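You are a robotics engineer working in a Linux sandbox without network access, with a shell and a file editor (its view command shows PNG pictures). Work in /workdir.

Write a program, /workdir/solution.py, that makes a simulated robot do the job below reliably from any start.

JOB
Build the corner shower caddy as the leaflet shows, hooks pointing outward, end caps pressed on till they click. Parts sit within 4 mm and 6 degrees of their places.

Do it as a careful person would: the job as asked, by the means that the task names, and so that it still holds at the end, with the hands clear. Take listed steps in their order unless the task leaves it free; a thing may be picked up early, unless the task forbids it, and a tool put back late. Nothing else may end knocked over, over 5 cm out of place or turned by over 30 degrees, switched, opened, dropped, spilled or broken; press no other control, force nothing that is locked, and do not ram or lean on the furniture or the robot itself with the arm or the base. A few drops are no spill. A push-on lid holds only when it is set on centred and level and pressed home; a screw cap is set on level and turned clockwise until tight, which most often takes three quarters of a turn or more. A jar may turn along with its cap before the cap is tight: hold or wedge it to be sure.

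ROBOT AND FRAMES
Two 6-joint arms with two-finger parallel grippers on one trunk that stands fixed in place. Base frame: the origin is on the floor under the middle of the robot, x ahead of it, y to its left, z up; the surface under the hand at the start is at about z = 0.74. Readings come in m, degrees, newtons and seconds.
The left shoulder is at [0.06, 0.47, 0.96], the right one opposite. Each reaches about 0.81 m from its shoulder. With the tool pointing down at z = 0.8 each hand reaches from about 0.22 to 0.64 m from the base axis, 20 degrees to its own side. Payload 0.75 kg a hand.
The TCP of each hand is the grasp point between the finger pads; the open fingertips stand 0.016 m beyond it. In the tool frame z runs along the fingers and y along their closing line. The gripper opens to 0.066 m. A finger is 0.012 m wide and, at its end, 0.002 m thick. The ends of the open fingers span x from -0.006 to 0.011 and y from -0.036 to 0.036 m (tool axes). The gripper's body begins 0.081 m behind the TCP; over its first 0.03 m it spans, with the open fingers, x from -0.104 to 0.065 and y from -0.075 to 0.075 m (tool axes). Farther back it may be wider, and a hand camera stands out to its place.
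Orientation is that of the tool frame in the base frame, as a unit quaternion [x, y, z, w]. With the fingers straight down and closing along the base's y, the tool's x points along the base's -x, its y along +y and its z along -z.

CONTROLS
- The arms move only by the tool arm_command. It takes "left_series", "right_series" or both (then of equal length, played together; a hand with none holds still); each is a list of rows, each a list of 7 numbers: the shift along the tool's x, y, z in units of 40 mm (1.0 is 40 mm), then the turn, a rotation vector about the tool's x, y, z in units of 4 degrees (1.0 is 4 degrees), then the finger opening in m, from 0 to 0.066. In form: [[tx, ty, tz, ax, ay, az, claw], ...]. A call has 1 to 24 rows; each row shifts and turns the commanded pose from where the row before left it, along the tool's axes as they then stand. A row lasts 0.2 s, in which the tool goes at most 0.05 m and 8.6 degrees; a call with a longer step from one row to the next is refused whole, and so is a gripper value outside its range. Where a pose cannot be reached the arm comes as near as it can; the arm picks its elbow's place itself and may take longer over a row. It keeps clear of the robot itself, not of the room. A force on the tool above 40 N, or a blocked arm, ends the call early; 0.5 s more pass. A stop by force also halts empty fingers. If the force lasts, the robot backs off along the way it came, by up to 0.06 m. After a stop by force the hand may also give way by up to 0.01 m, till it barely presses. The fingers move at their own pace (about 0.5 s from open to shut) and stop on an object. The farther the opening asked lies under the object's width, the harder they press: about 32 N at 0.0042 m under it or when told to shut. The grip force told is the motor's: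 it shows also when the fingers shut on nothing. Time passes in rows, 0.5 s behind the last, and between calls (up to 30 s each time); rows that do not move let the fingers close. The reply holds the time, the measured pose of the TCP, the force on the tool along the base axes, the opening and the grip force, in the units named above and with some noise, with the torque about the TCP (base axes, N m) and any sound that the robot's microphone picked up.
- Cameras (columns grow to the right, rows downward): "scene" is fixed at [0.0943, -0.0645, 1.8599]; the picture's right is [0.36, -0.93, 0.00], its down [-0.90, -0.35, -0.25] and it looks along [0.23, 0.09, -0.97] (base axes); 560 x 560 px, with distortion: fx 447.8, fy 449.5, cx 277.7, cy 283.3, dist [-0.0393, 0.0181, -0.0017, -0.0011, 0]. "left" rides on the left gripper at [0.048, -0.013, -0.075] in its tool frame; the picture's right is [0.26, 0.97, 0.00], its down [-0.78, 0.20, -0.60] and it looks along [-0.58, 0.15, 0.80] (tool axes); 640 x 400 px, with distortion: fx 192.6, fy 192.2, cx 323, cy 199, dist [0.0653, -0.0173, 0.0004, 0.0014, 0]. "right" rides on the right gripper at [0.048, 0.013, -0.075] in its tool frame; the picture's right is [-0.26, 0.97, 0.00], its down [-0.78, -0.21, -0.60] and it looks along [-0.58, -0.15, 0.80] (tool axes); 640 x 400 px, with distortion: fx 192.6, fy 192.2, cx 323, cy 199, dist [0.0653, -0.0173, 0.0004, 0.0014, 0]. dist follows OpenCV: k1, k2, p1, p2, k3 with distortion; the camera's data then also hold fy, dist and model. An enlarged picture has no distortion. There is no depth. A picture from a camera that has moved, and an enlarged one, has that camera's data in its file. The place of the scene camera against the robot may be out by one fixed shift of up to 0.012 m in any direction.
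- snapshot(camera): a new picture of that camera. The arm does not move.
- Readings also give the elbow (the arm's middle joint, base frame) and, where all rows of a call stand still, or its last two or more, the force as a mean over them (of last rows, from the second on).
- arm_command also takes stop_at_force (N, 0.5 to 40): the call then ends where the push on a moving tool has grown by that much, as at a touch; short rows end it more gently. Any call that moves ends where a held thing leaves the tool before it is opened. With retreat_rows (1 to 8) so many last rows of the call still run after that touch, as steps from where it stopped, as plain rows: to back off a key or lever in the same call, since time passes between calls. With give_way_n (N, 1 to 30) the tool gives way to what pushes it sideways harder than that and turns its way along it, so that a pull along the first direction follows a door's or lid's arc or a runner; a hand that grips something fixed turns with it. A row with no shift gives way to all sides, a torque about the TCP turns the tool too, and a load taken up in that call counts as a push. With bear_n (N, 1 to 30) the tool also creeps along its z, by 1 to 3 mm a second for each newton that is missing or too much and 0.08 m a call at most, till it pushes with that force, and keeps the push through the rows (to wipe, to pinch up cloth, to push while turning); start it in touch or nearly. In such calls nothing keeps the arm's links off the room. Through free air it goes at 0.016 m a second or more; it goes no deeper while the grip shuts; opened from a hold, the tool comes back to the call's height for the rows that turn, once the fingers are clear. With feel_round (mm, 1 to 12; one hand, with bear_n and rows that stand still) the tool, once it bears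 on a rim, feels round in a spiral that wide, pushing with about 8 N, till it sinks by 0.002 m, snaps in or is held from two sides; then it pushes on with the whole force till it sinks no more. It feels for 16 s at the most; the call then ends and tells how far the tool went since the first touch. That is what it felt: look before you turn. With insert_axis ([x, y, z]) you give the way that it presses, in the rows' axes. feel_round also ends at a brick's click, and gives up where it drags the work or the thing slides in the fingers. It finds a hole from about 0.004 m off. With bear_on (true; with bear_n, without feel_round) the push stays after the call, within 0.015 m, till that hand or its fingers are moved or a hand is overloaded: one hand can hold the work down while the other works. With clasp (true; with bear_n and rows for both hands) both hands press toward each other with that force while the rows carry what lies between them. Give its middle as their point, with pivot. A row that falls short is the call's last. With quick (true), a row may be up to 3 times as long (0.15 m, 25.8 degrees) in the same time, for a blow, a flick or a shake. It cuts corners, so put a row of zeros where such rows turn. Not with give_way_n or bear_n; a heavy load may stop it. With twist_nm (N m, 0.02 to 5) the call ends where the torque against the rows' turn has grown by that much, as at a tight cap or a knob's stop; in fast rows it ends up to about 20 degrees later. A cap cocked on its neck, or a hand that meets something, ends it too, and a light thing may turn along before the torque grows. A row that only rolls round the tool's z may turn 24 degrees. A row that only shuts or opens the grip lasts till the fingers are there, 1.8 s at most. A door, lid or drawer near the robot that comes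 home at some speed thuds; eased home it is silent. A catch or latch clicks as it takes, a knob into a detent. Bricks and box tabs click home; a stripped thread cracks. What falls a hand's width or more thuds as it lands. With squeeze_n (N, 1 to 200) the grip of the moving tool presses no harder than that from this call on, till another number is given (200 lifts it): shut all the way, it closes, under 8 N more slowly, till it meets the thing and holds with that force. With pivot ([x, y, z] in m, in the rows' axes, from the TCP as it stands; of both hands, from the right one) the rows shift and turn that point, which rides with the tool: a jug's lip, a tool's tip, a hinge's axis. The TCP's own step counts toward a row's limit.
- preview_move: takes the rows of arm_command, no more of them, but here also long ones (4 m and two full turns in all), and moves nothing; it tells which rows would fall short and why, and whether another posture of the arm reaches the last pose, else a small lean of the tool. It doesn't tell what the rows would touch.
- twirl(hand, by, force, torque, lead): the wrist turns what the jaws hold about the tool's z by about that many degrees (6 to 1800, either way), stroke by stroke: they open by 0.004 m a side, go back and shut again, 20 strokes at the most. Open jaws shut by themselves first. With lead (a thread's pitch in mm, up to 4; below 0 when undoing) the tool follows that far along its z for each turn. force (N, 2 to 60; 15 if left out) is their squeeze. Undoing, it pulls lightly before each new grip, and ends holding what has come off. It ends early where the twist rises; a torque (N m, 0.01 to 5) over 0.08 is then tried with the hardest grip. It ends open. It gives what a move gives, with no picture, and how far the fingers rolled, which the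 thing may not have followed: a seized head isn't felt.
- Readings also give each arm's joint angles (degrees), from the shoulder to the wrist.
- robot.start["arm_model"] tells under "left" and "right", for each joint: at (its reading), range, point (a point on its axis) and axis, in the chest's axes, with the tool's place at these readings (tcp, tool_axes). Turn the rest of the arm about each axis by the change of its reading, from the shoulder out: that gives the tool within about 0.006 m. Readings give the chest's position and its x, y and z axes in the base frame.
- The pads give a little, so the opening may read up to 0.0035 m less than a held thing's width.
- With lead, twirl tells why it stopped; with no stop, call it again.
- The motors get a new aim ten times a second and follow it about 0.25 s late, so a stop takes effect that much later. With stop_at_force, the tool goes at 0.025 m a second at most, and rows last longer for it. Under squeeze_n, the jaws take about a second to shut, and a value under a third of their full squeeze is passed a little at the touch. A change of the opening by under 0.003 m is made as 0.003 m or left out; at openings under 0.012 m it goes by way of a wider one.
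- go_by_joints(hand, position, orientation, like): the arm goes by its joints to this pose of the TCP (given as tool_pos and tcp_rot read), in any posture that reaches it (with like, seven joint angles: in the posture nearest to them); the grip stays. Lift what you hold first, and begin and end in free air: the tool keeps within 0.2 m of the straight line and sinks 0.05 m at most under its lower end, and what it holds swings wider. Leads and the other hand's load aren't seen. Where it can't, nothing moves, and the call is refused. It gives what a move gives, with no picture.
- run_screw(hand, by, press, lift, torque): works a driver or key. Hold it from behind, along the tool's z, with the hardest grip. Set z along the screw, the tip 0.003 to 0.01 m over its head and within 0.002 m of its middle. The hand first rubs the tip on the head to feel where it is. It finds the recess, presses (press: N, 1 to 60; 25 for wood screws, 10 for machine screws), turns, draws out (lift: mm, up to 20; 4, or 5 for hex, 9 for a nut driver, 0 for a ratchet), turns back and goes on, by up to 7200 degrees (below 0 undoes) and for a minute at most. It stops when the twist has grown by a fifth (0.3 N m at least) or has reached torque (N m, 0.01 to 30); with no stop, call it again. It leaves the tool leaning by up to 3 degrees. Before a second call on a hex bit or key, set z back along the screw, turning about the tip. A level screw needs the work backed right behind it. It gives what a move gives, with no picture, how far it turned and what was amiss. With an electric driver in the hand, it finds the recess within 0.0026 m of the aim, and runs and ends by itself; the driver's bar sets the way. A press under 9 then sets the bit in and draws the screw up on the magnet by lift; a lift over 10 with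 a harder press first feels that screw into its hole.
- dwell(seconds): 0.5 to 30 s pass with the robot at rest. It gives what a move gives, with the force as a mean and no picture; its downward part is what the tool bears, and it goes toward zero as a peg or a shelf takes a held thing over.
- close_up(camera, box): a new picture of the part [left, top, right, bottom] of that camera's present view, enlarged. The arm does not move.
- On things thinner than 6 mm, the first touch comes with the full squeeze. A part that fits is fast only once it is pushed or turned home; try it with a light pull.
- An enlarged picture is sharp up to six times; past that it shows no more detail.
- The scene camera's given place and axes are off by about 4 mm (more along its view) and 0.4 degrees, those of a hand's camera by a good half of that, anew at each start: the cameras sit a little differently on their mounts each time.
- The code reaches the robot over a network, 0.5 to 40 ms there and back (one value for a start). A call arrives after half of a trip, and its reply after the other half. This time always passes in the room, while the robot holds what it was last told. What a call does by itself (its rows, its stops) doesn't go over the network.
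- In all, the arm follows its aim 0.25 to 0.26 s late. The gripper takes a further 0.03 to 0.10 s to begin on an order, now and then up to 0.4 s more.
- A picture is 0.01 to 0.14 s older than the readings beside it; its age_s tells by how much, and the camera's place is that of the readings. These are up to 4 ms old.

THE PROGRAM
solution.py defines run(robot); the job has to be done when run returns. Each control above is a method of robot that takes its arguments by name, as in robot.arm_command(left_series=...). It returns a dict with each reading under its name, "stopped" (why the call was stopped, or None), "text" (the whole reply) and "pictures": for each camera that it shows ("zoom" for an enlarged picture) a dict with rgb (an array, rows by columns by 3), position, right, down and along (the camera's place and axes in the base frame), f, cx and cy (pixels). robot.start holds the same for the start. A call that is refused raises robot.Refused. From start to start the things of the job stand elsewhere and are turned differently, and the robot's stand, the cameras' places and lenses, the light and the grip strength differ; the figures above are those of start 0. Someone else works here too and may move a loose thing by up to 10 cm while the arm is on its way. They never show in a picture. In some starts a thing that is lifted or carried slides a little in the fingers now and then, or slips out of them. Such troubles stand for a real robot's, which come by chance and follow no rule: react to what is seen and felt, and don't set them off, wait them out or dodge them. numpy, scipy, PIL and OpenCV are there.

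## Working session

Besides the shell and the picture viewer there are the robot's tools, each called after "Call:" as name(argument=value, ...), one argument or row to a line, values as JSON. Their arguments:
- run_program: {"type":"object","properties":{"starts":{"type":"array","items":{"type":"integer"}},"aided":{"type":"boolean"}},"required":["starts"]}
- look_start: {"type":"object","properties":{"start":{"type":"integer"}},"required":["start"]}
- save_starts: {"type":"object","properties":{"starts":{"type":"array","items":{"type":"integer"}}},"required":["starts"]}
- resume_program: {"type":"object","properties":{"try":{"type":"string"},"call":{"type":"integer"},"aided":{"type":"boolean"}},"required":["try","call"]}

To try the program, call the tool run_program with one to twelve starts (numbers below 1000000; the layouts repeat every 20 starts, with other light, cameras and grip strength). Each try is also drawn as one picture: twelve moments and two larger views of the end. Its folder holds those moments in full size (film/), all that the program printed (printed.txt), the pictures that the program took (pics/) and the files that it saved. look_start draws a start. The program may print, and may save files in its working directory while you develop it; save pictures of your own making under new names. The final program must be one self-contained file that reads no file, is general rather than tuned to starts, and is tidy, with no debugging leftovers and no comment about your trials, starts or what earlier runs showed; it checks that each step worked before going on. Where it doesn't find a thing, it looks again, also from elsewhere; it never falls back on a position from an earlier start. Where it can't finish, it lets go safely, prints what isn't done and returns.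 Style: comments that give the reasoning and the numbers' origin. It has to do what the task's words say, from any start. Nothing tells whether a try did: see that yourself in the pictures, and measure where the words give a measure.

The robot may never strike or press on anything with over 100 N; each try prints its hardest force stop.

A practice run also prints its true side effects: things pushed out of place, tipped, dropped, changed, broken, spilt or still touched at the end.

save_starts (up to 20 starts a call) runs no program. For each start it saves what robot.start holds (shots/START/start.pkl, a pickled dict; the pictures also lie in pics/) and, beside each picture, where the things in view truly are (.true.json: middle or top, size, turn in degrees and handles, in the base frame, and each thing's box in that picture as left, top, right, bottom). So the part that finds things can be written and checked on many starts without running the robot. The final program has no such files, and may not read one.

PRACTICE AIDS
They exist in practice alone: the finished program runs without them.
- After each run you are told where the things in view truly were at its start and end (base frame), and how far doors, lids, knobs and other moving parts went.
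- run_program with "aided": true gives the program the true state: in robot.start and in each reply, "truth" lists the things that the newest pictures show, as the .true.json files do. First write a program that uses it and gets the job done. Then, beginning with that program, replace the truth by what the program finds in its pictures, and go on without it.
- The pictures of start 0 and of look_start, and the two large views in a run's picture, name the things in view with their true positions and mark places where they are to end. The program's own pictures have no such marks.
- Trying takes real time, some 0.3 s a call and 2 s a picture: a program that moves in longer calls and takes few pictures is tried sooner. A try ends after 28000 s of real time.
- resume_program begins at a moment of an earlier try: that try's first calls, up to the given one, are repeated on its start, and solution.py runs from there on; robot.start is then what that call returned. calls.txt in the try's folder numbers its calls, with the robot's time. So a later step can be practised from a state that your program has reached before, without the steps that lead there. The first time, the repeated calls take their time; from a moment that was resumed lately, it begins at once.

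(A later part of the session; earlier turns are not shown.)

Call:
run_program(
  starts=[206,207,208,209,210,211,212,213],
)

```text
start 206: the program ran to its end; ended at 1171 s after 750 calls; force stops 0; side effects: none; picture: runs/041_start206/film.png
truly, at the start (base frame, m): caddy base middle [0.614, -0.029, 0.753], turned -84.0 degrees; hook shelf middle [0.578, 0.289, 0.75], turned -64.0 degrees; soap shelf middle [0.597, -0.367, 0.75], turned -97.0 degrees; long leg middle [0.357, 0.426, 0.812], turned -83.0 degrees; short leg middle [0.363, 0.376, 0.797], turned -83.0 degrees; long leg middle [0.375, 0.277, 0.812], turned -83.0 degrees; short leg middle [0.369, 0.327, 0.797], turned -83.0 degrees; long leg middle [0.381, 0.227, 0.812], turned -83.0 degrees; short leg middle [0.387, 0.178, 0.797], turned -83.0 degrees; flannel hook middle [0.416, -0.428, 0.777], turned -101.0 degrees; flannel hook middle [0.404, -0.486, 0.777], turned -101.0 degrees; drip pan middle [0.39, 0.073, 0.751], turned -12.0 degrees; soap pan middle [0.422, -0.012, 0.75], turned 2.0 degrees; drain grid middle [0.409, -0.097, 0.752], turned -16.0 degrees; rose soap middle [0.434, -0.168, 0.75], turned 3.0 degrees; brush pot middle [0.439, -0.273, 0.775], turned -65.0 degrees
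truly, at the end (base frame, m): caddy base middle [0.411, -0.004, 0.753], turned -91.0 degrees; hook shelf middle [0.407, -0.004, 0.86], turned -91.0 degrees; soap shelf middle [0.411, -0.005, 0.938], turned -91.0 degrees; long leg middle [0.375, -0.106, 0.812], turned -62.0 degrees; short leg middle [0.375, -0.106, 0.905], turned -50.0 degrees; long leg middle [0.38, 0.099, 0.812], turned -75.0 degrees; short leg middle [0.379, 0.099, 0.905], turned 164.0 degrees; long leg middle [0.48, -0.006, 0.812], turned -46.0 degrees; short leg middle [0.48, -0.006, 0.905], turned -18.0 degrees; flannel hook middle [0.312, 0.057, 0.859], turned -108.0 degrees; flannel hook middle [0.309, -0.061, 0.859], turned -74.0 degrees; drip pan middle [0.382, -0.003, 0.757], turned -91.0 degrees; soap pan middle [0.37, -0.003, 0.942], turned 89.0 degrees; drain grid middle [0.371, -0.001, 0.949], turned 88.0 degrees; rose soap middle [0.371, -0.002, 0.971], turned -92.0 degrees; brush pot middle [0.431, -0.006, 0.967], turned -115.0 degrees
Mishap: the fingers missed the soap pan
Mishap: the soap pan is not where it was
The caddy is built.

start 207: the program ran to its end; ended at 1178 s after 751 calls; force stops 0; side effects: none; picture: runs/041_start207/film.png
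truly, at the start (base frame, m): caddy base middle [0.607, -0.017, 0.753], turned -95.0 degrees; hook shelf middle [0.588, 0.323, 0.75], turned -102.0 degrees; soap shelf middle [0.582, -0.325, 0.75], turned -96.0 degrees; long leg middle [0.39, 0.388, 0.812], turned -82.0 degrees; short leg middle [0.397, 0.338, 0.797], turned -82.0 degrees; long leg middle [0.41, 0.239, 0.812], turned -82.0 degrees; short leg middle [0.404, 0.289, 0.797], turned -82.0 degrees; long leg middle [0.417, 0.19, 0.812], turned -82.0 degrees; short leg middle [0.424, 0.14, 0.797], turned -82.0 degrees; flannel hook middle [0.41, -0.42, 0.777], turned -75.0 degrees; flannel hook middle [0.425, -0.478, 0.777], turned -75.0 degrees; drip pan middle [0.363, 0.063, 0.751], turned 1.0 degrees; soap pan middle [0.384, -0.014, 0.75], turned -1.0 degrees; drain grid middle [0.417, -0.104, 0.752], turned 12.0 degrees; rose soap middle [0.366, -0.18, 0.75], turned -25.0 degrees; brush pot middle [0.427, -0.292, 0.775], turned -85.0 degrees
truly, at the end (base frame, m): caddy base middle [0.395, -0.029, 0.753], turned -91.0 degrees; hook shelf middle [0.391, -0.029, 0.86], turned -91.0 degrees; soap shelf middle [0.396, -0.028, 0.938], turned -91.0 degrees; long leg middle [0.361, -0.131, 0.812], turned -71.0 degrees; short leg middle [0.361, -0.131, 0.905], turned 135.0 degrees; long leg middle [0.362, 0.074, 0.812], turned -76.0 degrees; short leg middle [0.362, 0.075, 0.905], turned 165.0 degrees; long leg middle [0.464, -0.029, 0.812], turned -47.0 degrees; short leg middle [0.465, -0.029, 0.905], turned -32.0 degrees; flannel hook middle [0.296, 0.032, 0.859], turned -108.0 degrees; flannel hook middle [0.294, -0.087, 0.859], turned -74.0 degrees; drip pan middle [0.367, -0.028, 0.757], turned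 -90.0 degrees; soap pan middle [0.353, -0.027, 0.942], turned 89.0 degrees; drain grid middle [0.354, -0.028, 0.949], turned -91.0 degrees; rose soap middle [0.353, -0.027, 0.971], turned 88.0 degrees; brush pot middle [0.417, -0.028, 0.967], turned -126.0 degrees
The caddy is built.

start 208: the program ran to its end; ended at 1073 s after 704 calls; force stops 0; side effects: none; picture: runs/041_start208/film.png
truly, at the start (base frame, m): caddy base middle [0.553, -0.003, 0.753], turned -92.0 degrees; hook shelf middle [0.559, 0.288, 0.75], turned -101.0 degrees; soap shelf middle [0.568, -0.322, 0.75], turned -81.0 degrees; long leg middle [0.394, 0.424, 0.812], turned -93.0 degrees; short leg middle [0.391, 0.374, 0.797], turned -93.0 degrees; long leg middle [0.385, 0.275, 0.812], turned -93.0 degrees; short leg middle [0.388, 0.324, 0.797], turned -93.0 degrees; long leg middle [0.383, 0.225, 0.812], turned -93.0 degrees; short leg middle [0.38, 0.175, 0.797], turned -93.0 degrees; flannel hook middle [0.402, -0.417, 0.777], turned -98.0 degrees; flannel hook middle [0.394, -0.477, 0.777], turned -98.0 degrees; drip pan middle [0.37, 0.103, 0.751], turned 6.0 degrees; soap pan middle [0.375, -0.022, 0.75], turned 15.0 degrees; drain grid middle [0.361, -0.12, 0.752], turned -1.0 degrees; rose soap middle [0.353, -0.192, 0.75], turned 22.0 degrees; brush pot middle [0.348, -0.273, 0.775], turned -109.0 degrees
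truly, at the end (base frame, m): caddy base middle [0.398, -0.005, 0.753], turned -89.0 degrees; hook shelf middle [0.393, -0.005, 0.86], turned -89.0 degrees; soap shelf middle [0.398, -0.005, 0.938], turned -89.0 degrees; long leg middle [0.367, -0.108, 0.812], turned -73.0 degrees; short leg middle [0.367, -0.109, 0.905], turned -60.0 degrees; long leg middle [0.362, 0.097, 0.812], turned -87.0 degrees; short leg middle [0.362, 0.097, 0.905], turned 150.0 degrees; long leg middle [0.467, -0.003, 0.812], turned -44.0 degrees; short leg middle [0.467, -0.003, 0.905], turned -45.0 degrees; flannel hook middle [0.296, 0.051, 0.859], turned -106.0 degrees; flannel hook middle [0.298, -0.066, 0.859], turned -72.0 degrees; drip pan middle [0.371, -0.006, 0.757], turned -89.0 degrees; soap pan middle [0.357, -0.006, 0.942], turned 91.0 degrees; drain grid middle [0.356, -0.006, 0.949], turned 90.0 degrees; rose soap middle [0.356, -0.005, 0.971], turned 90.0 degrees; brush pot middle [0.418, -0.005, 0.967], turned -169.0 degrees
Mishap: the drain grid has moved
The caddy is built.

start 209: the program ran to its end; ended at 1065 s after 693 calls; force stops 0; side effects: none; picture: runs/041_start209/film.png
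truly, at the start (base frame, m): caddy base middle [0.564, -0.019, 0.753], turned -83.0 degrees; hook shelf middle [0.605, 0.289, 0.75], turned -83.0 degrees; soap shelf middle [0.618, -0.333, 0.75], turned -76.0 degrees; long leg middle [0.428, 0.414, 0.812], turned -91.0 degrees; short leg middle [0.427, 0.364, 0.797], turned -91.0 degrees; long leg middle [0.426, 0.264, 0.812], turned -91.0 degrees; short leg middle [0.427, 0.314, 0.797], turned -91.0 degrees; long leg middle [0.426, 0.214, 0.812], turned -91.0 degrees; short leg middle [0.425, 0.164, 0.797], turned -91.0 degrees; flannel hook middle [0.405, -0.432, 0.777], turned -81.0 degrees; flannel hook middle [0.415, -0.491, 0.777], turned -81.0 degrees; drip pan middle [0.378, 0.079, 0.751], turned 21.0 degrees; soap pan middle [0.365, -0.027, 0.75], turned -1.0 degrees; drain grid middle [0.379, -0.108, 0.752], turned -3.0 degrees; rose soap middle [0.403, -0.178, 0.75], turned 15.0 degrees; brush pot middle [0.387, -0.303, 0.775], turned -112.0 degrees
truly, at the end (base frame, m): caddy base middle [0.409, -0.008, 0.753], turned -91.0 degrees; hook shelf middle [0.405, -0.008, 0.86], turned -91.0 degrees; soap shelf middle [0.409, -0.007, 0.938], turned -91.0 degrees; long leg middle [0.374, -0.11, 0.812], turned -60.0 degrees; short leg middle [0.374, -0.109, 0.905], turned -61.0 degrees; long leg middle [0.377, 0.095, 0.812], turned -75.0 degrees; short leg middle [0.377, 0.096, 0.905], turned 166.0 degrees; long leg middle [0.478, -0.009, 0.812], turned -46.0 degrees; short leg middle [0.478, -0.008, 0.905], turned -31.0 degrees; flannel hook middle [0.309, 0.052, 0.859], turned -108.0 degrees; flannel hook middle [0.308, -0.066, 0.859], turned -74.0 degrees; drip pan middle [0.38, -0.007, 0.757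], turned -91.0 degrees; soap pan middle [0.367, -0.006, 0.942], turned 89.0 degrees; drain grid middle [0.366, -0.005, 0.949], turned 88.0 degrees; rose soap middle [0.366, -0.005, 0.971], turned 88.0 degrees; brush pot middle [0.429, -0.008, 0.967], turned -158.0 degrees
The caddy is built.

start 210: the program ran to its end; ended at 1113 s after 723 calls; force stops 0; side effects: none; picture: runs/041_start210/film.png
truly, at the start (base frame, m): caddy base middle [0.599, -0.023, 0.753], turned -81.0 degrees; hook shelf middle [0.577, 0.266, 0.75], turned -90.0 degrees; soap shelf middle [0.568, -0.325, 0.75], turned -100.0 degrees; long leg middle [0.382, 0.4, 0.812], turned -93.0 degrees; short leg middle [0.38, 0.35, 0.797], turned -93.0 degrees; long leg middle [0.374, 0.25, 0.812], turned -93.0 degrees; short leg middle [0.377, 0.3, 0.797], turned -93.0 degrees; long leg middle [0.372, 0.2, 0.812], turned -93.0 degrees; short leg middle [0.369, 0.15, 0.797], turned -93.0 degrees; flannel hook middle [0.384, -0.416, 0.777], turned -85.0 degrees; flannel hook middle [0.389, -0.476, 0.777], turned -85.0 degrees; drip pan middle [0.403, 0.068, 0.751], turned 13.0 degrees; soap pan middle [0.389, -0.047, 0.75], turned -23.0 degrees; drain grid middle [0.386, -0.133, 0.752], turned 0.0 degrees; rose soap middle [0.339, -0.194, 0.75], turned 0.0 degrees; brush pot middle [0.351, -0.285, 0.775], turned -91.0 degrees
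truly, at the end (base frame, m): caddy base middle [0.394, -0.029, 0.753], turned -90.0 degrees; hook shelf middle [0.389, -0.03, 0.86], turned -90.0 degrees; soap shelf middle [0.394, -0.028, 0.938], turned -90.0 degrees; long leg middle [0.361, -0.132, 0.812], turned -60.0 degrees; short leg middle [0.361, -0.132, 0.905], turned -46.0 degrees; long leg middle [0.36, 0.073, 0.812], turned -86.0 degrees; short leg middle [0.36, 0.074, 0.905], turned 151.0 degrees; long leg middle [0.463, -0.029, 0.812], turned -45.0 degrees; short leg middle [0.463, -0.028, 0.905], turned -30.0 degrees; flannel hook middle [0.293, 0.029, 0.859], turned -107.0 degrees; flannel hook middle [0.293, -0.089, 0.859], turned -73.0 degrees; drip pan middle [0.366, -0.03, 0.757], turned -89.0 degrees; soap pan middle [0.352, -0.028, 0.942], turned 90.0 degrees; drain grid middle [0.352, -0.026, 0.949], turned 90.0 degrees; rose soap middle [0.352, -0.028, 0.971], turned 90.0 degrees; brush pot middle [0.415, -0.027, 0.967], turned -2.0 degrees
The caddy is built.

start 211: the program ran to its end; ended at 1099 s after 708 calls; force stops 0; side effects: none; picture: runs/041_start211/film.png
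truly, at the start (base frame, m): caddy base middle [0.603, -0.041, 0.753], turned -91.0 degrees; hook shelf middle [0.587, 0.301, 0.75], turned -114.0 degrees; soap shelf middle [0.617, -0.363, 0.75], turned -92.0 degrees; long leg middle [0.366, 0.38, 0.812], turned -90.0 degrees; short leg middle [0.366, 0.33, 0.797], turned -90.0 degrees; long leg middle [0.365, 0.23, 0.812], turned -90.0 degrees; short leg middle [0.365, 0.28, 0.797], turned -90.0 degrees; long leg middle [0.365, 0.18, 0.812], turned -90.0 degrees; short leg middle [0.365, 0.13, 0.797], turned -90.0 degrees; flannel hook middle [0.414, -0.43, 0.777], turned -96.0 degrees; flannel hook middle [0.407, -0.489, 0.777], turned -96.0 degrees; drip pan middle [0.377, 0.054, 0.751], turned 2.0 degrees; soap pan middle [0.39, -0.022, 0.75], turned 0.0 degrees; drain grid middle [0.425, -0.108, 0.752], turned 13.0 degrees; rose soap middle [0.43, -0.197, 0.75], turned 7.0 degrees; brush pot middle [0.34, -0.203, 0.775], turned -100.0 degrees
truly, at the end (base frame, m): caddy base middle [0.404, -0.052, 0.753], turned -91.0 degrees; hook shelf middle [0.399, -0.052, 0.86], turned -91.0 degrees; soap shelf middle [0.404, -0.051, 0.938], turned -91.0 degrees; long leg middle [0.369, -0.154, 0.812], turned -61.0 degrees; short leg middle [0.369, -0.154, 0.905], turned 148.0 degrees; long leg middle [0.371, 0.052, 0.812], turned -72.0 degrees; short leg middle [0.371, 0.052, 0.905], turned 180.0 degrees; long leg middle [0.473, -0.053, 0.812], turned -150.0 degrees; short leg middle [0.473, -0.053, 0.905], turned -30.0 degrees; flannel hook middle [0.303, 0.008, 0.859], turned -108.0 degrees; flannel hook middle [0.302, -0.11, 0.859], turned -74.0 degrees; drip pan middle [0.374, -0.051, 0.757], turned 89.0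 degrees; soap pan middle [0.362, -0.05, 0.942], turned 89.0 degrees; drain grid middle [0.36, -0.048, 0.949], turned 89.0 degrees; rose soap middle [0.36, -0.047, 0.971], turned 90.0 degrees; brush pot middle [0.424, -0.051, 0.967], turned -176.0 degrees
Mishap: the soap shelf is not where it was
Mishap: the right arm stopped in row 10 (right hand): the held thing left the tool; the commanded pose is now the measured one
The caddy is built.

start 212: the program ran to its end; ended at 1034 s after 667 calls; force stops 0; side effects: none; picture: runs/041_start212/film.png
truly, at the start (base frame, m): caddy base middle [0.605, -0.046, 0.753], turned -85.0 degrees; hook shelf middle [0.607, 0.318, 0.75], turned -100.0 degrees; soap shelf middle [0.621, -0.347, 0.75], turned -67.0 degrees; long leg middle [0.388, 0.408, 0.812], turned -82.0 degrees; short leg middle [0.395, 0.359, 0.797], turned -82.0 degrees; long leg middle [0.41, 0.26, 0.812], turned -82.0 degrees; short leg middle [0.402, 0.309, 0.797], turned -82.0 degrees; long leg middle [0.417, 0.21, 0.812], turned -82.0 degrees; short leg middle [0.424, 0.161, 0.797], turned -82.0 degrees; flannel hook middle [0.422, -0.43, 0.777], turned -91.0 degrees; flannel hook middle [0.421, -0.49, 0.777], turned -91.0 degrees; drip pan middle [0.408, 0.08, 0.751], turned 10.0 degrees; soap pan middle [0.441, -0.016, 0.75], turned 11.0 degrees; drain grid middle [0.444, -0.102, 0.752], turned 11.0 degrees; rose soap middle [0.351, -0.174, 0.75], turned 22.0 degrees; brush pot middle [0.401, -0.312, 0.775], turned -56.0 degrees
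truly, at the end (base frame, m): caddy base middle [0.407, -0.014, 0.753], turned -92.0 degrees; hook shelf middle [0.403, -0.014, 0.86], turned -92.0 degrees; soap shelf middle [0.407, -0.014, 0.938], turned -92.0 degrees; long leg middle [0.37, -0.115, 0.812], turned -61.0 degrees; short leg middle [0.37, -0.115, 0.905], turned 146.0 degrees; long leg middle [0.377, 0.09, 0.812], turned -76.0 degrees; short leg middle [0.377, 0.09, 0.905], turned -180.0 degrees; long leg middle [0.476, -0.016, 0.812], turned -48.0 degrees; short leg middle [0.477, -0.016, 0.905], turned -34.0 degrees; flannel hook middle [0.309, 0.048, 0.859], turned -109.0 degrees; flannel hook middle [0.305, -0.07, 0.859], turned -75.0 degrees; drip pan middle [0.379, -0.013, 0.757], turned -92.0 degrees; soap pan middle [0.365, -0.011, 0.942], turned 88.0 degrees; drain grid middle [0.366, -0.012, 0.949], turned 87.0 degrees; rose soap middle [0.366, -0.011, 0.971], turned 87.0 degrees; brush pot middle [0.426, -0.014, 0.967], turned 66.0 degrees
The caddy is built.

start 213: the program ran to its end; ended at 1065 s after 689 calls; force stops 0; side effects: none; picture: runs/041_start213/film.png
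truly, at the start (base frame, m): caddy base middle [0.583, -0.02, 0.753], turned -84.0 degrees; hook shelf middle [0.629, 0.305, 0.75], turned -95.0 degrees; soap shelf middle [0.581, -0.326, 0.75], turned -81.0 degrees; long leg middle [0.39, 0.422, 0.812], turned -82.0 degrees; short leg middle [0.397, 0.373, 0.797], turned -82.0 degrees; long leg middle [0.412, 0.274, 0.812], turned -82.0 degrees; short leg middle [0.405, 0.323, 0.797], turned -82.0 degrees; long leg middle [0.419, 0.224, 0.812], turned -82.0 degrees; short leg middle [0.427, 0.175, 0.797], turned -82.0 degrees; flannel hook middle [0.398, -0.402, 0.777], turned -80.0 degrees; flannel hook middle [0.408, -0.461, 0.777], turned -80.0 degrees; drip pan middle [0.377, 0.084, 0.751], turned 21.0 degrees; soap pan middle [0.41, -0.023, 0.75], turned 1.0 degrees; drain grid middle [0.37, -0.1, 0.752], turned 3.0 degrees; rose soap middle [0.407, -0.178, 0.75], turned 13.0 degrees; brush pot middle [0.362, -0.263, 0.775], turned -70.0 degrees
truly, at the end (base frame, m): caddy base middle [0.4, -0.007, 0.753], turned -92.0 degrees; hook shelf middle [0.396, -0.007, 0.86], turned -92.0 degrees; soap shelf middle [0.401, -0.007, 0.938], turned -92.0 degrees; long leg middle [0.363, -0.108, 0.812], turned -59.0 degrees; short leg middle [0.362, -0.108, 0.905], turned 148.0 degrees; long leg middle [0.371, 0.097, 0.812], turned -77.0 degrees; short leg middle [0.371, 0.098, 0.905], turned 162.0 degrees; long leg middle [0.47, -0.01, 0.812], turned -47.0 degrees; short leg middle [0.47, -0.009, 0.905], turned -19.0 degrees; flannel hook middle [0.302, 0.056, 0.859], turned -109.0 degrees; flannel hook middle [0.297, -0.062, 0.859], turned -75.0 degrees; drip pan middle [0.371, -0.006, 0.757], turned 88.0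 degrees; soap pan middle [0.359, -0.004, 0.942], turned 87.0 degrees; drain grid middle [0.359, -0.003, 0.949], turned 87.0 degrees; rose soap middle [0.36, -0.003, 0.971], turned 86.0 degrees; brush pot middle [0.422, -0.007, 0.967], turned -128.0 degrees
The caddy is built.
```

```bash
cd /workdir && export OMP_NUM_THREADS=1; cat > dev/trel.py <<'EOF'
import sys,glob,re;sys.path.insert(0,'/workdir/dev')
import harness,numpy as np
np.set_printoptions(suppress=True,linewidth=200,precision=1)
for run in sorted(glob.glob('/workdir/runs/'+sys.argv[1]+'*')):
    D={c[0]:c for c in harness.calls(run)}
    last=None
    for l in open(run+'/log.txt'):
        if ' lower ' in l: last=l
        g=re.search(r'CHECK (drain grid|soap) \[(\S+)',l)
        if g:
            n=int(last.split()[0]);side='left' if 'left_series' in str(D[n][2])[:40] else 'right'
            P=[np.array(D[k][3][side+'_tool_pos'])*1e3 for k in (n,n+1,n+2)]
            name='drain grid' if 'grid' in g[1] else 'rose soap'
            print(run[-7:],g[1],side,re.search(r'\[[^]]*\]',last)[0],'relax',P[1]-P[0],'open',P[2]-P[1],'check',g[2])
EOF
python3 dev/trel.py 040;python3 dev/trel.py 039; ls runs/041_start206; grep -n "" runs/041_start206/calls.txt | sed -n 1,3p | cut -c1-200
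```

```text
start83 drain grid right [-0.68  1.16  3.38] relax [-0.1  0.5 -1.3] open [ 0.   0.  -0.1] check 0.93
start83 soap right [-0.03  0.27  0.94] relax [-0.2  0.7  0. ] open [-0.5 -0.3 -0.5] check 0.48
start84 drain grid right [ 0.77 -0.04  2.8 ] relax [ 0.3  0.  -0.2] open [-0.3  0.  -0.2] check 1.51
start84 soap right [-0.73  0.52  0.2 ] relax [0.2 0.2 0.2] open [-0.3 -0.4 -0.3] check 0.78
start85 drain grid right [0.03 0.73 3.35] relax [0.1 0.  0. ] open [-0.2  0.1 -1.3] check 0.45
start85 soap right [-0.27  0.49  1.93] relax [0. 0. 0.] open [-0.1 -0.2 -0.5] check 0.9
start88 drain grid right [-0.12 -0.    1.4 ] relax [-0.3 -0.1 -0.5] open [-0.5  0.2 -0.2] check 0.33
start88 soap right [0.18 0.65 0.05] relax [0.3 1.5 0.7] open [-0.3 -0.5 -0.8] check 2.41
start89 drain grid right [-0.09  0.02  3.3 ] relax [-0.2 -0.2 -2. ] open [-1.2  1.1  1.2] check 0.36
start89 soap right [0.04 0.5  1.36] relax [-0.6  0.  -0.7] open [-0.7  0.5  0. ] check 1.08
start90 drain grid right [-0.46 -0.97  2.24] relax [-0.7 -0.6 -1.5] open [-1.   0.7 -0.3] check 1.88
start90 soap right [0.63 0.24 0.41] relax [ 0.   0.1 -0.3] open [0. 0. 0.] check 0.84
start91 drain grid right [-0.12  1.07  2.1 ] relax [ 0.1  1.  -0.9] open [0.1 0.1 0. ] check 2.06
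start91 soap right [-0.47  0.3   0.6 ] relax [0.5 0.3 0.2] open [-0.5 -0.2 -0.5] check 0.38
start92 drain grid right [-0.25  0.34  0.58] relax [0.1 0.  0. ] open [-1.1  0.5  0. ] check 0.24
start92 soap right [-0.01 -0.21 -0.21] relax [-0.1  0.   0. ] open [-0.5  0.3 -0.5] check 0.38
start57 drain grid right [0.18 1.5  4.01] relax [-0.1  1.7 -0.5] open [-0.3 -0.8 -0.7] check 2.88
start57 drain grid left [-0.16 -0.04  2.17] relax [0. 0. 0.] open [-0.1 -0.2  0.1] check 1.09
start57 soap right [-0.15 -0.35  0.38] relax [0.2 0.  0. ] open [0.1 0.  0. ] check 0.36
start58 drain grid right [-0.17 -0.2   1.27] relax [ 0.1 -0.4 -1.3] open [ 1.1 -0.7  0. ] check 3.88
start58 drain grid left [-0.19 -0.48  2.14] relax [ 0.  -0.3 -0.4] open [-0.1  0.3  1.6] check 0.42
start58 soap right [0.17 0.61 0.31] relax [0. 0. 0.] open [ 0.4 -0.3 -0.3] check 0.6
start59 drain grid right [ 0.41 -0.44  3.47] relax [ 0.  -0.7 -0.1] open [-0.2 -0.5 -0.3] check 1.87
start59 soap right [0.97 0.04 0.92] relax [ 0.4  0.1 -0.7] open [0. 0. 0.] check 1.2
start80 drain grid right [ 1.85 -0.1   4.61] relax [-0.7 -0.9 -0.1] open [-0.1 -0.5 -0.3] check 0.92
start80 soap right [0.13 0.85 0.25] relax [0.4 0.7 0.4] open [ 0.4  0.1 -0.4] check 1.75
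start81 drain grid right [-0.97 -0.44  3.72] relax [-1.2 -0.4 -1.2] open [-0.2 -0.2 -0.4] check 1.5
start81 soap right [0.56 1.45 0.14] relax [ 0.2  0.5 -0.2] open [-1.2  0.8 -1.5] check 2.34
start82 drain grid right [-0.21 -0.44  1.28] relax [ 0.   0.3 -0.8] open [-0.2  0.2  0.2] check 0.18
start82 soap right [ 0.   -0.06  0.94] relax [-0.1  0.  -0.1] open [0.  0.  0.1] check 0.4
start86 drain grid right [-1.58  1.96  2.22] relax [-1.5  0.9  0. ] open [-0.4 -0.2 -0.2] check 3.11
start86 drain grid right [-0.92  0.41  0.59] relax [-0.6  0.8  0.3] open [ 0.   0.  -0.1] check 1.9
start86 soap right [ 0.16 -0.76  0.18] relax [-0.5 -0.3  0.1] open [-0.7 -0.1 -0.2] check 0.63
start87 drain grid right [0.69 0.11 2.53] relax [-0.3 -0.1 -1.6] open [-0.1 -0.5 -0.3] check 0.41
start87 soap right [ 0.66 -0.64  0.56] relax [ 0.1  0.5 -0.6] open [ 0.3 -0.4 -0.2] check 1.14
calls.txt
film
film.png
pics
printed.txt
solution.py
1:1 0.3 s close_up
2:2 1.0 s close_up
3:3 4.1 s arm_command
```

View /workdir/runs/041_start206/film.png

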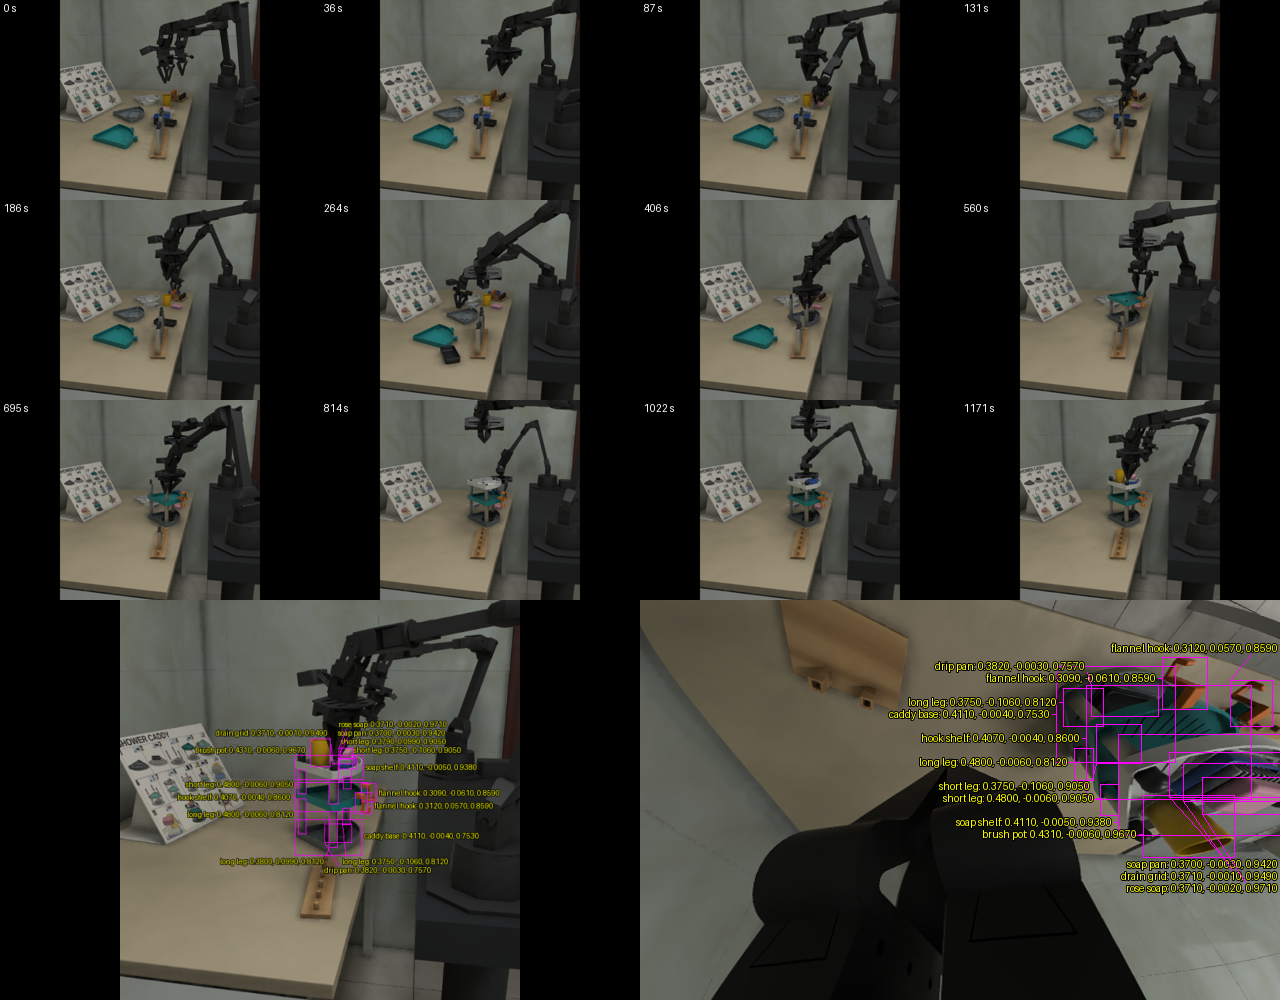

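```bash
cd /workdir && export OMP_NUM_THREADS=1; sed -n 62,100p runs/041_start206/calls.txt | tr '\n' ';'; ls runs/041_start206/pics | grep -v json | sed -n 20,50p | tr '\n' ' '; ls runs/041_start206/pics | wc -l
```

```text
62 106.0 s arm_command;63 107.2 s arm_command;64 108.8 s arm_command;65 114.5 s arm_command;66 115.5 s arm_command;67 115.5 s close_up;68 118.5 s arm_command;69 120.3 s arm_command;70 121.2 s arm_command;71 122.2 s arm_command;72 123.1 s arm_command;73 124.9 s arm_command;74 126.5 s arm_command;75 130.9 s arm_command;76 130.9 s close_up;77 132.8 s arm_command;78 134.6 s arm_command;79 136.3 s arm_command;80 138.1 s arm_command;81 139.8 s arm_command;82 141.6 s arm_command;83 142.7 s arm_command;84 144.1 s arm_command;85 145.4 s arm_command;86 147.2 s arm_command;87 148.9 s arm_command;88 150.3 s arm_command;89 150.3 s close_up;90 150.7 s close_up;91 152.8 s arm_command;92 154.7 s arm_command;93 157.7 s arm_command;94 157.8 s snapshot;95 158.4 s close_up;96 160.4 s arm_command;97 163.0 s arm_command;98 163.1 s close_up;99 164.9 s arm_command;100 166.7 s arm_command;029_left.png 030_zoom.png 033_right.png 036_left.png 037_zoom.png 040_right.png 041_zoom.png 043_right.png 044_zoom.png 047_left.png 048_zoom.png 052_zoom.png 064_zoom.png 075_zoom.png 085_zoom.png 096_zoom.png 111_zoom.png 112_zoom.png 117_right.png 118_zoom.png 122_zoom.png 130_zoom.png 144_zoom.png 152_zoom.png 164_zoom.png 181_zoom.png 182_zoom.png 184_zoom.png 199_zoom.png 200_zoom.png 203_zoom.png 394
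```

```bash
cd /workdir/runs/041_start206/pics && python3 /workdir/mont.py /tmp/m.png 3 0.66 085_zoom.png 096_zoom.png 111_zoom.png 117_right.png 118_zoom.png 122_zoom.png
```

```text
(no output)
```

View /tmp/m.png

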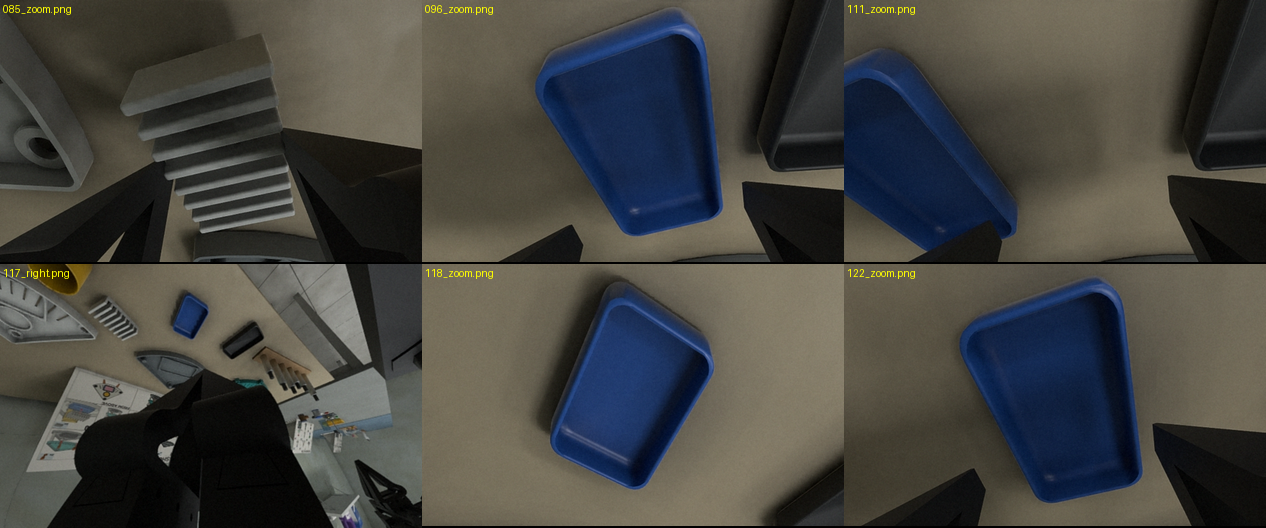

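```bash
cd /workdir && export OMP_NUM_THREADS=1; python3 - <<'EOF'
import sys;sys.path.insert(0,'dev')
from sub import *
cut(T,'''    @property
    def T(self):
        if not self.on:''','''    def take(self''','''    @property
    def ideal(self):
        """Where it would be if all things between it and the base sat exactly in their places."""
        return self.on.ideal @ self.local if self.on else self.thing.T

    @property
    def T(self):
        if not self.on:
            return self.local
        # What is dropped has play, and so can make up for half of what the things under it are off.
        T = self.on.thing.T @ self.local
        return pose((self.ideal - T)[:3, 3] * [0.5, 0.5, 0]) @ T if self.drop else T

''')
sub(T,'''        self.limits = np.array([2.5, 2 if on and "pan" in name else 3, 2 if "shelf" in name else 5.3, 5])''',
'''        self.limits = [2 if drop else 2.5, 2 if on and "pan" in name else 3, 2 if "shelf" in name else 5.3, 5]''')
sub(T,'''    def let_go(self, arm, on=None):''','''    def let_go(self, arm, on=None, pressing=True):''')
sub(T,'''        arm.relax()
        obstacles = self.bench.obstacles(without=thing)''','''        if pressing:
            arm.relax()
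        obstacles = self.bench.obstacles(without=thing)''')
sub(T,'''        self.let_go(arm, place.on.thing)''','''        self.let_go(arm, place.on.thing, pressing=not place.drop)''')
EOF
grep -n "site.thing\|site.take\|site.done" dev/s6_task.py; python3 build.py; sed -n 1,200p dev/patch.py
```

```text
612:            self.site.take(base, True)
732:            if arm.held and not (self.site.thing and arm.held in self.due().things and self.setbacks % 3):
735:        if self.site.thing and not any(arm.held for arm in bench.arms):
748:        elif not self.site.thing:
PLANS={40:[('long leg','topple'),('end cap','topple')],
41:[('short leg','topple'),('brush pot','topple')],
42:[('hook','topple'),('end cap','topple')],
43:[('hook','pick'),('short leg','topple')],
44:[('hook','pick'),('hook','hover'),('end cap','pick')],
45:[('hook','hover'),('brush pot','hover'),('soap','hover')],
46:[('hook','pick'),('hook','pick'),('drain grid','hover')]}
todo=list(PLANS.get(START,[]));_deliver,_travel,_press,_insert=Handler.deliver,Bench.travel,Handler.press,Handler.insert
def drop(arm,when):
    if arm.held and (arm.held.name,when) in todo and getattr(arm,'delivering',0):
        todo.remove((arm.held.name,when));dev.note('DROPPING',arm.held.name,when)
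        h=arm.held;arm.held=None;arm.set_fingers(arm.width+7);arm.set_fingers(arm.opening)
        if h.name.endswith('leg') or h.name=='brush pot' or when!='pick': arm.slide(lifted(arm.hand.T,50))
        arm.held=h;arm.set_fingers(0)
def deliver(self,arm,place):
    arm.delivering=bool(place.on)
    try:
        t=arm.held
        if place.on and (t.name,'topple') in todo:
            for T in self.spots(t,arm,t.rests()[-1]):
                T=aimed(np.r_[T[:2,3],.85],arm.bearing(T[:3,3]),0)
                T=lifted(T,15-(apply(T@inv(arm.hand.T)@t.T,t.cloud)[:,2].min()-.74)*1e3)
                if self.effort(arm,T,40,self.bench.obstacles())<np.inf: break
            _travel(self.bench,arm,T);drop(arm,'topple')
        return _deliver(self,arm,place)
    finally: arm.delivering=False
def travel(self,arm,*a,**k):
    drop(arm,'pick');_travel(self,arm,*a,**k);drop(arm,'hover')
def insert(self,arm,T,place):
    drop(arm,'insert');return _insert(self,arm,T,place)
def press(self,arm,forces):
    if arm.held and ('cap','weak') in todo: dev.note('DROPPING weak press');return
    _press(self,arm,forces)
Handler.deliver,Bench.travel,Handler.press,Handler.insert=deliver,travel,press,insert
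if 60<=START<80:
    def build(self):
        b=self.bench;rng=np.random.default_rng(START);self.step()
        order=[b.hooks[0],b.caps[0],b.pot,*sorted(b.legs,key=lambda l:l.T[1,3])[:3:2]]
        _scan=b.scan;count=[0]
        def scan(s,p):
            count[0]+=1
            if count[0]>4: raise Mishap('GAVE UP')
            return _scan(p)
        Bench.scan=scan
        for t in order:
            try:
                plan=self.choose(t,t.T,t.T,b.arms)
                if not plan: dev.note('RESULT no first plan',t.name);continue
                arm=plan[0];b.retire(b.other(arm));self.pick(t,*plan)
                h=rng.uniform(25,70) if t in b.legs+b.hooks+b.caps else rng.uniform(100,200)
                arm.slide(lifted(arm.hand.T,h),16);arm.held=None
                T=shift(15*(t in b.legs),-np.sign(t.T[1,3])*rng.uniform(5,40),10)@arm.hand.T
                if t in b.legs+b.hooks+b.caps: arm.slide(T,16)
                arm.set_fingers(arm.width+7);arm.set_fingers(arm.opening);arm.slide(lifted(arm.hand.T,40),16)
                dev.note('DROPPING',t.name,round(h));b.lose(t);count[0]=0;b.seek()
                goal=pose((.42,0,.85))@turn('z',-90)
                for k in range(2):
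                    how='plain' if self.choose(t,t.T,goal,b.arms) else 'makeshift' if tilt_of(t.T)>30 and makeshift_holds(t) and self.choose(t,t.T,t.T,b.arms,makeshift_holds(t)) else None
                    dev.note('RESULT',t.name,'scans',count[0],'tilt',round(tilt_of(t.T)),how);dev.compare(b,[t])
                    if how: break
                    count[0]=0;self.put_aside(t,goal)
            except Mishap as e:
                dev.note('RESULT MISHAP',t.name,e);dev.snap(b,'mishap',self)
                for arm in b.arms:
                    try:
                        if arm.held: arm.held.put(None,arm.held.T,np.zeros(6));arm.held.known=False;arm.held=None;arm.set_fingers(66)
                        arm.slide(lifted(arm.hand.T,30))
                    except Mishap: pass
                if not t.known: t.fallen=False;t.parent=Body(b.estimate)
                b.leads.clear()
    Fitter.build=build
SHOVES={47:['base','hook shelf','soap pan'],48:['soap shelf','drip pan','soap'],49:['base','drain grid','soap shelf'],50:['hook shelf','soap pan','soap','drain grid'],51:['base','drip pan','hook shelf','soap shelf','soap']}
if START in SHOVES:
    import textwrap
    _s=open('source.py').read();_s=textwrap.dedent(_s[_s.index('    def nudge('):_s.index('    def put_aside(')])
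    exec(_s.replace('def nudge','def shove').replace('abs(reach - 0.4)','-3*reach').replace(' and self.choose(thing, goal, goal, bench.arms)','').replace("'NUDGE","'NUDGE shove "))
    _step=Fitter.step;shoves=list(SHOVES[START])
    def step(self):
        b=self.bench;p=self.due()
        if self.site.local is not None and p and not any(a.held for a in b.arms):
            t=p.things[0] if self.site.thing else b.base
            if t.name in shoves:
                shoves.remove(t.name);dev.note('RESULT shove',t.name,shove(self,t),self.nudge(t))
        return _step(self)
    Fitter.step=step
```

```bash
cd /workdir && cat dev/slips.py; python3 - <<'EOF'
import glob,re
seen=set()
for f in sorted(glob.glob('/workdir/runs/*/log.txt')):
    last=None;st=int(re.search(r'start(\d+)',f)[1]);drop=False;k=0
    for l in open(f):
        if re.search(r'\d (FIT|ASIDE|BASE)',l): last=l.strip();drop=False
        if '  width' in l: k+=1
        if 'DROPPING' in l: drop=True
        if 'MISHAP' in l and ('left the tool' in l or 'left the fingers' in l) and not drop and (st,last and last.split()[2:].__repr__()) not in seen:
            seen.add((st,last and last.split()[2:].__repr__()));print(f.split('/')[-2],'lift',k,last,'|',l.strip()[:60])
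print(len({re.search(r'start(\d+)',f)[1] for f in glob.glob('/workdir/runs/*/log.txt')}))
EOF
```

```text
import sys,glob,pickle,numpy as np
np.set_printoptions(precision=3,suppress=True)
for d in sorted(glob.glob('/workdir/runs/'+sys.argv[1]+'/calls.pkl')):
    f=open(d,'rb');C=[]
    try:
        while 1:C.append(pickle.load(f))
    except Exception: pass
    for i,c in enumerate(C):
        if c[3].get('stopped'):
            side=list(c[2])[0].split('_')[0];print(d.split('/')[-2],c[0],c[3]['stopped'][:70],len(c[2][side+'_series']),[l for l in c[3]['text'].split('\n') if 'heard' in l])
            for k in [k for k in C[:i+1] if side+'_series' in k[2]][-3:]: print('   ',k[0],k[3]['t'],np.array(k[3][side+'_tool_pos']),k[3][side+'_grip_width'])
020_start1 lift 1 38   61 ASIDE soap | 46   68 MISHAP the right arm was stopped: stopped in row 6 (
021_start2 lift 11 287  438 FIT hook shelf | 297  450 MISHAP the left arm stopped in row 6 (left hand): t
023_start1 lift 1 323    1 FIT hook | 381  106 MISHAP the right arm stopped in row 6 (right hand):
032_start31 lift 24 699 1276 FIT drain grid | 708 1290 MISHAP the left arm stopped in row 1 (right hand): 
035_start42 lift 15 375  758 FIT hook | 384  777 MISHAP the right arm stopped in row 14 (right hand)
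040_start84 lift 2 56  172 ASIDE drain grid | 63  183 MISHAP the right arm stopped in row 8 (right hand): 
040_start89 lift 4 86  202 ASIDE drip pan | 94  213 MISHAP the left arm stopped in row 8 (left hand): th
56
```

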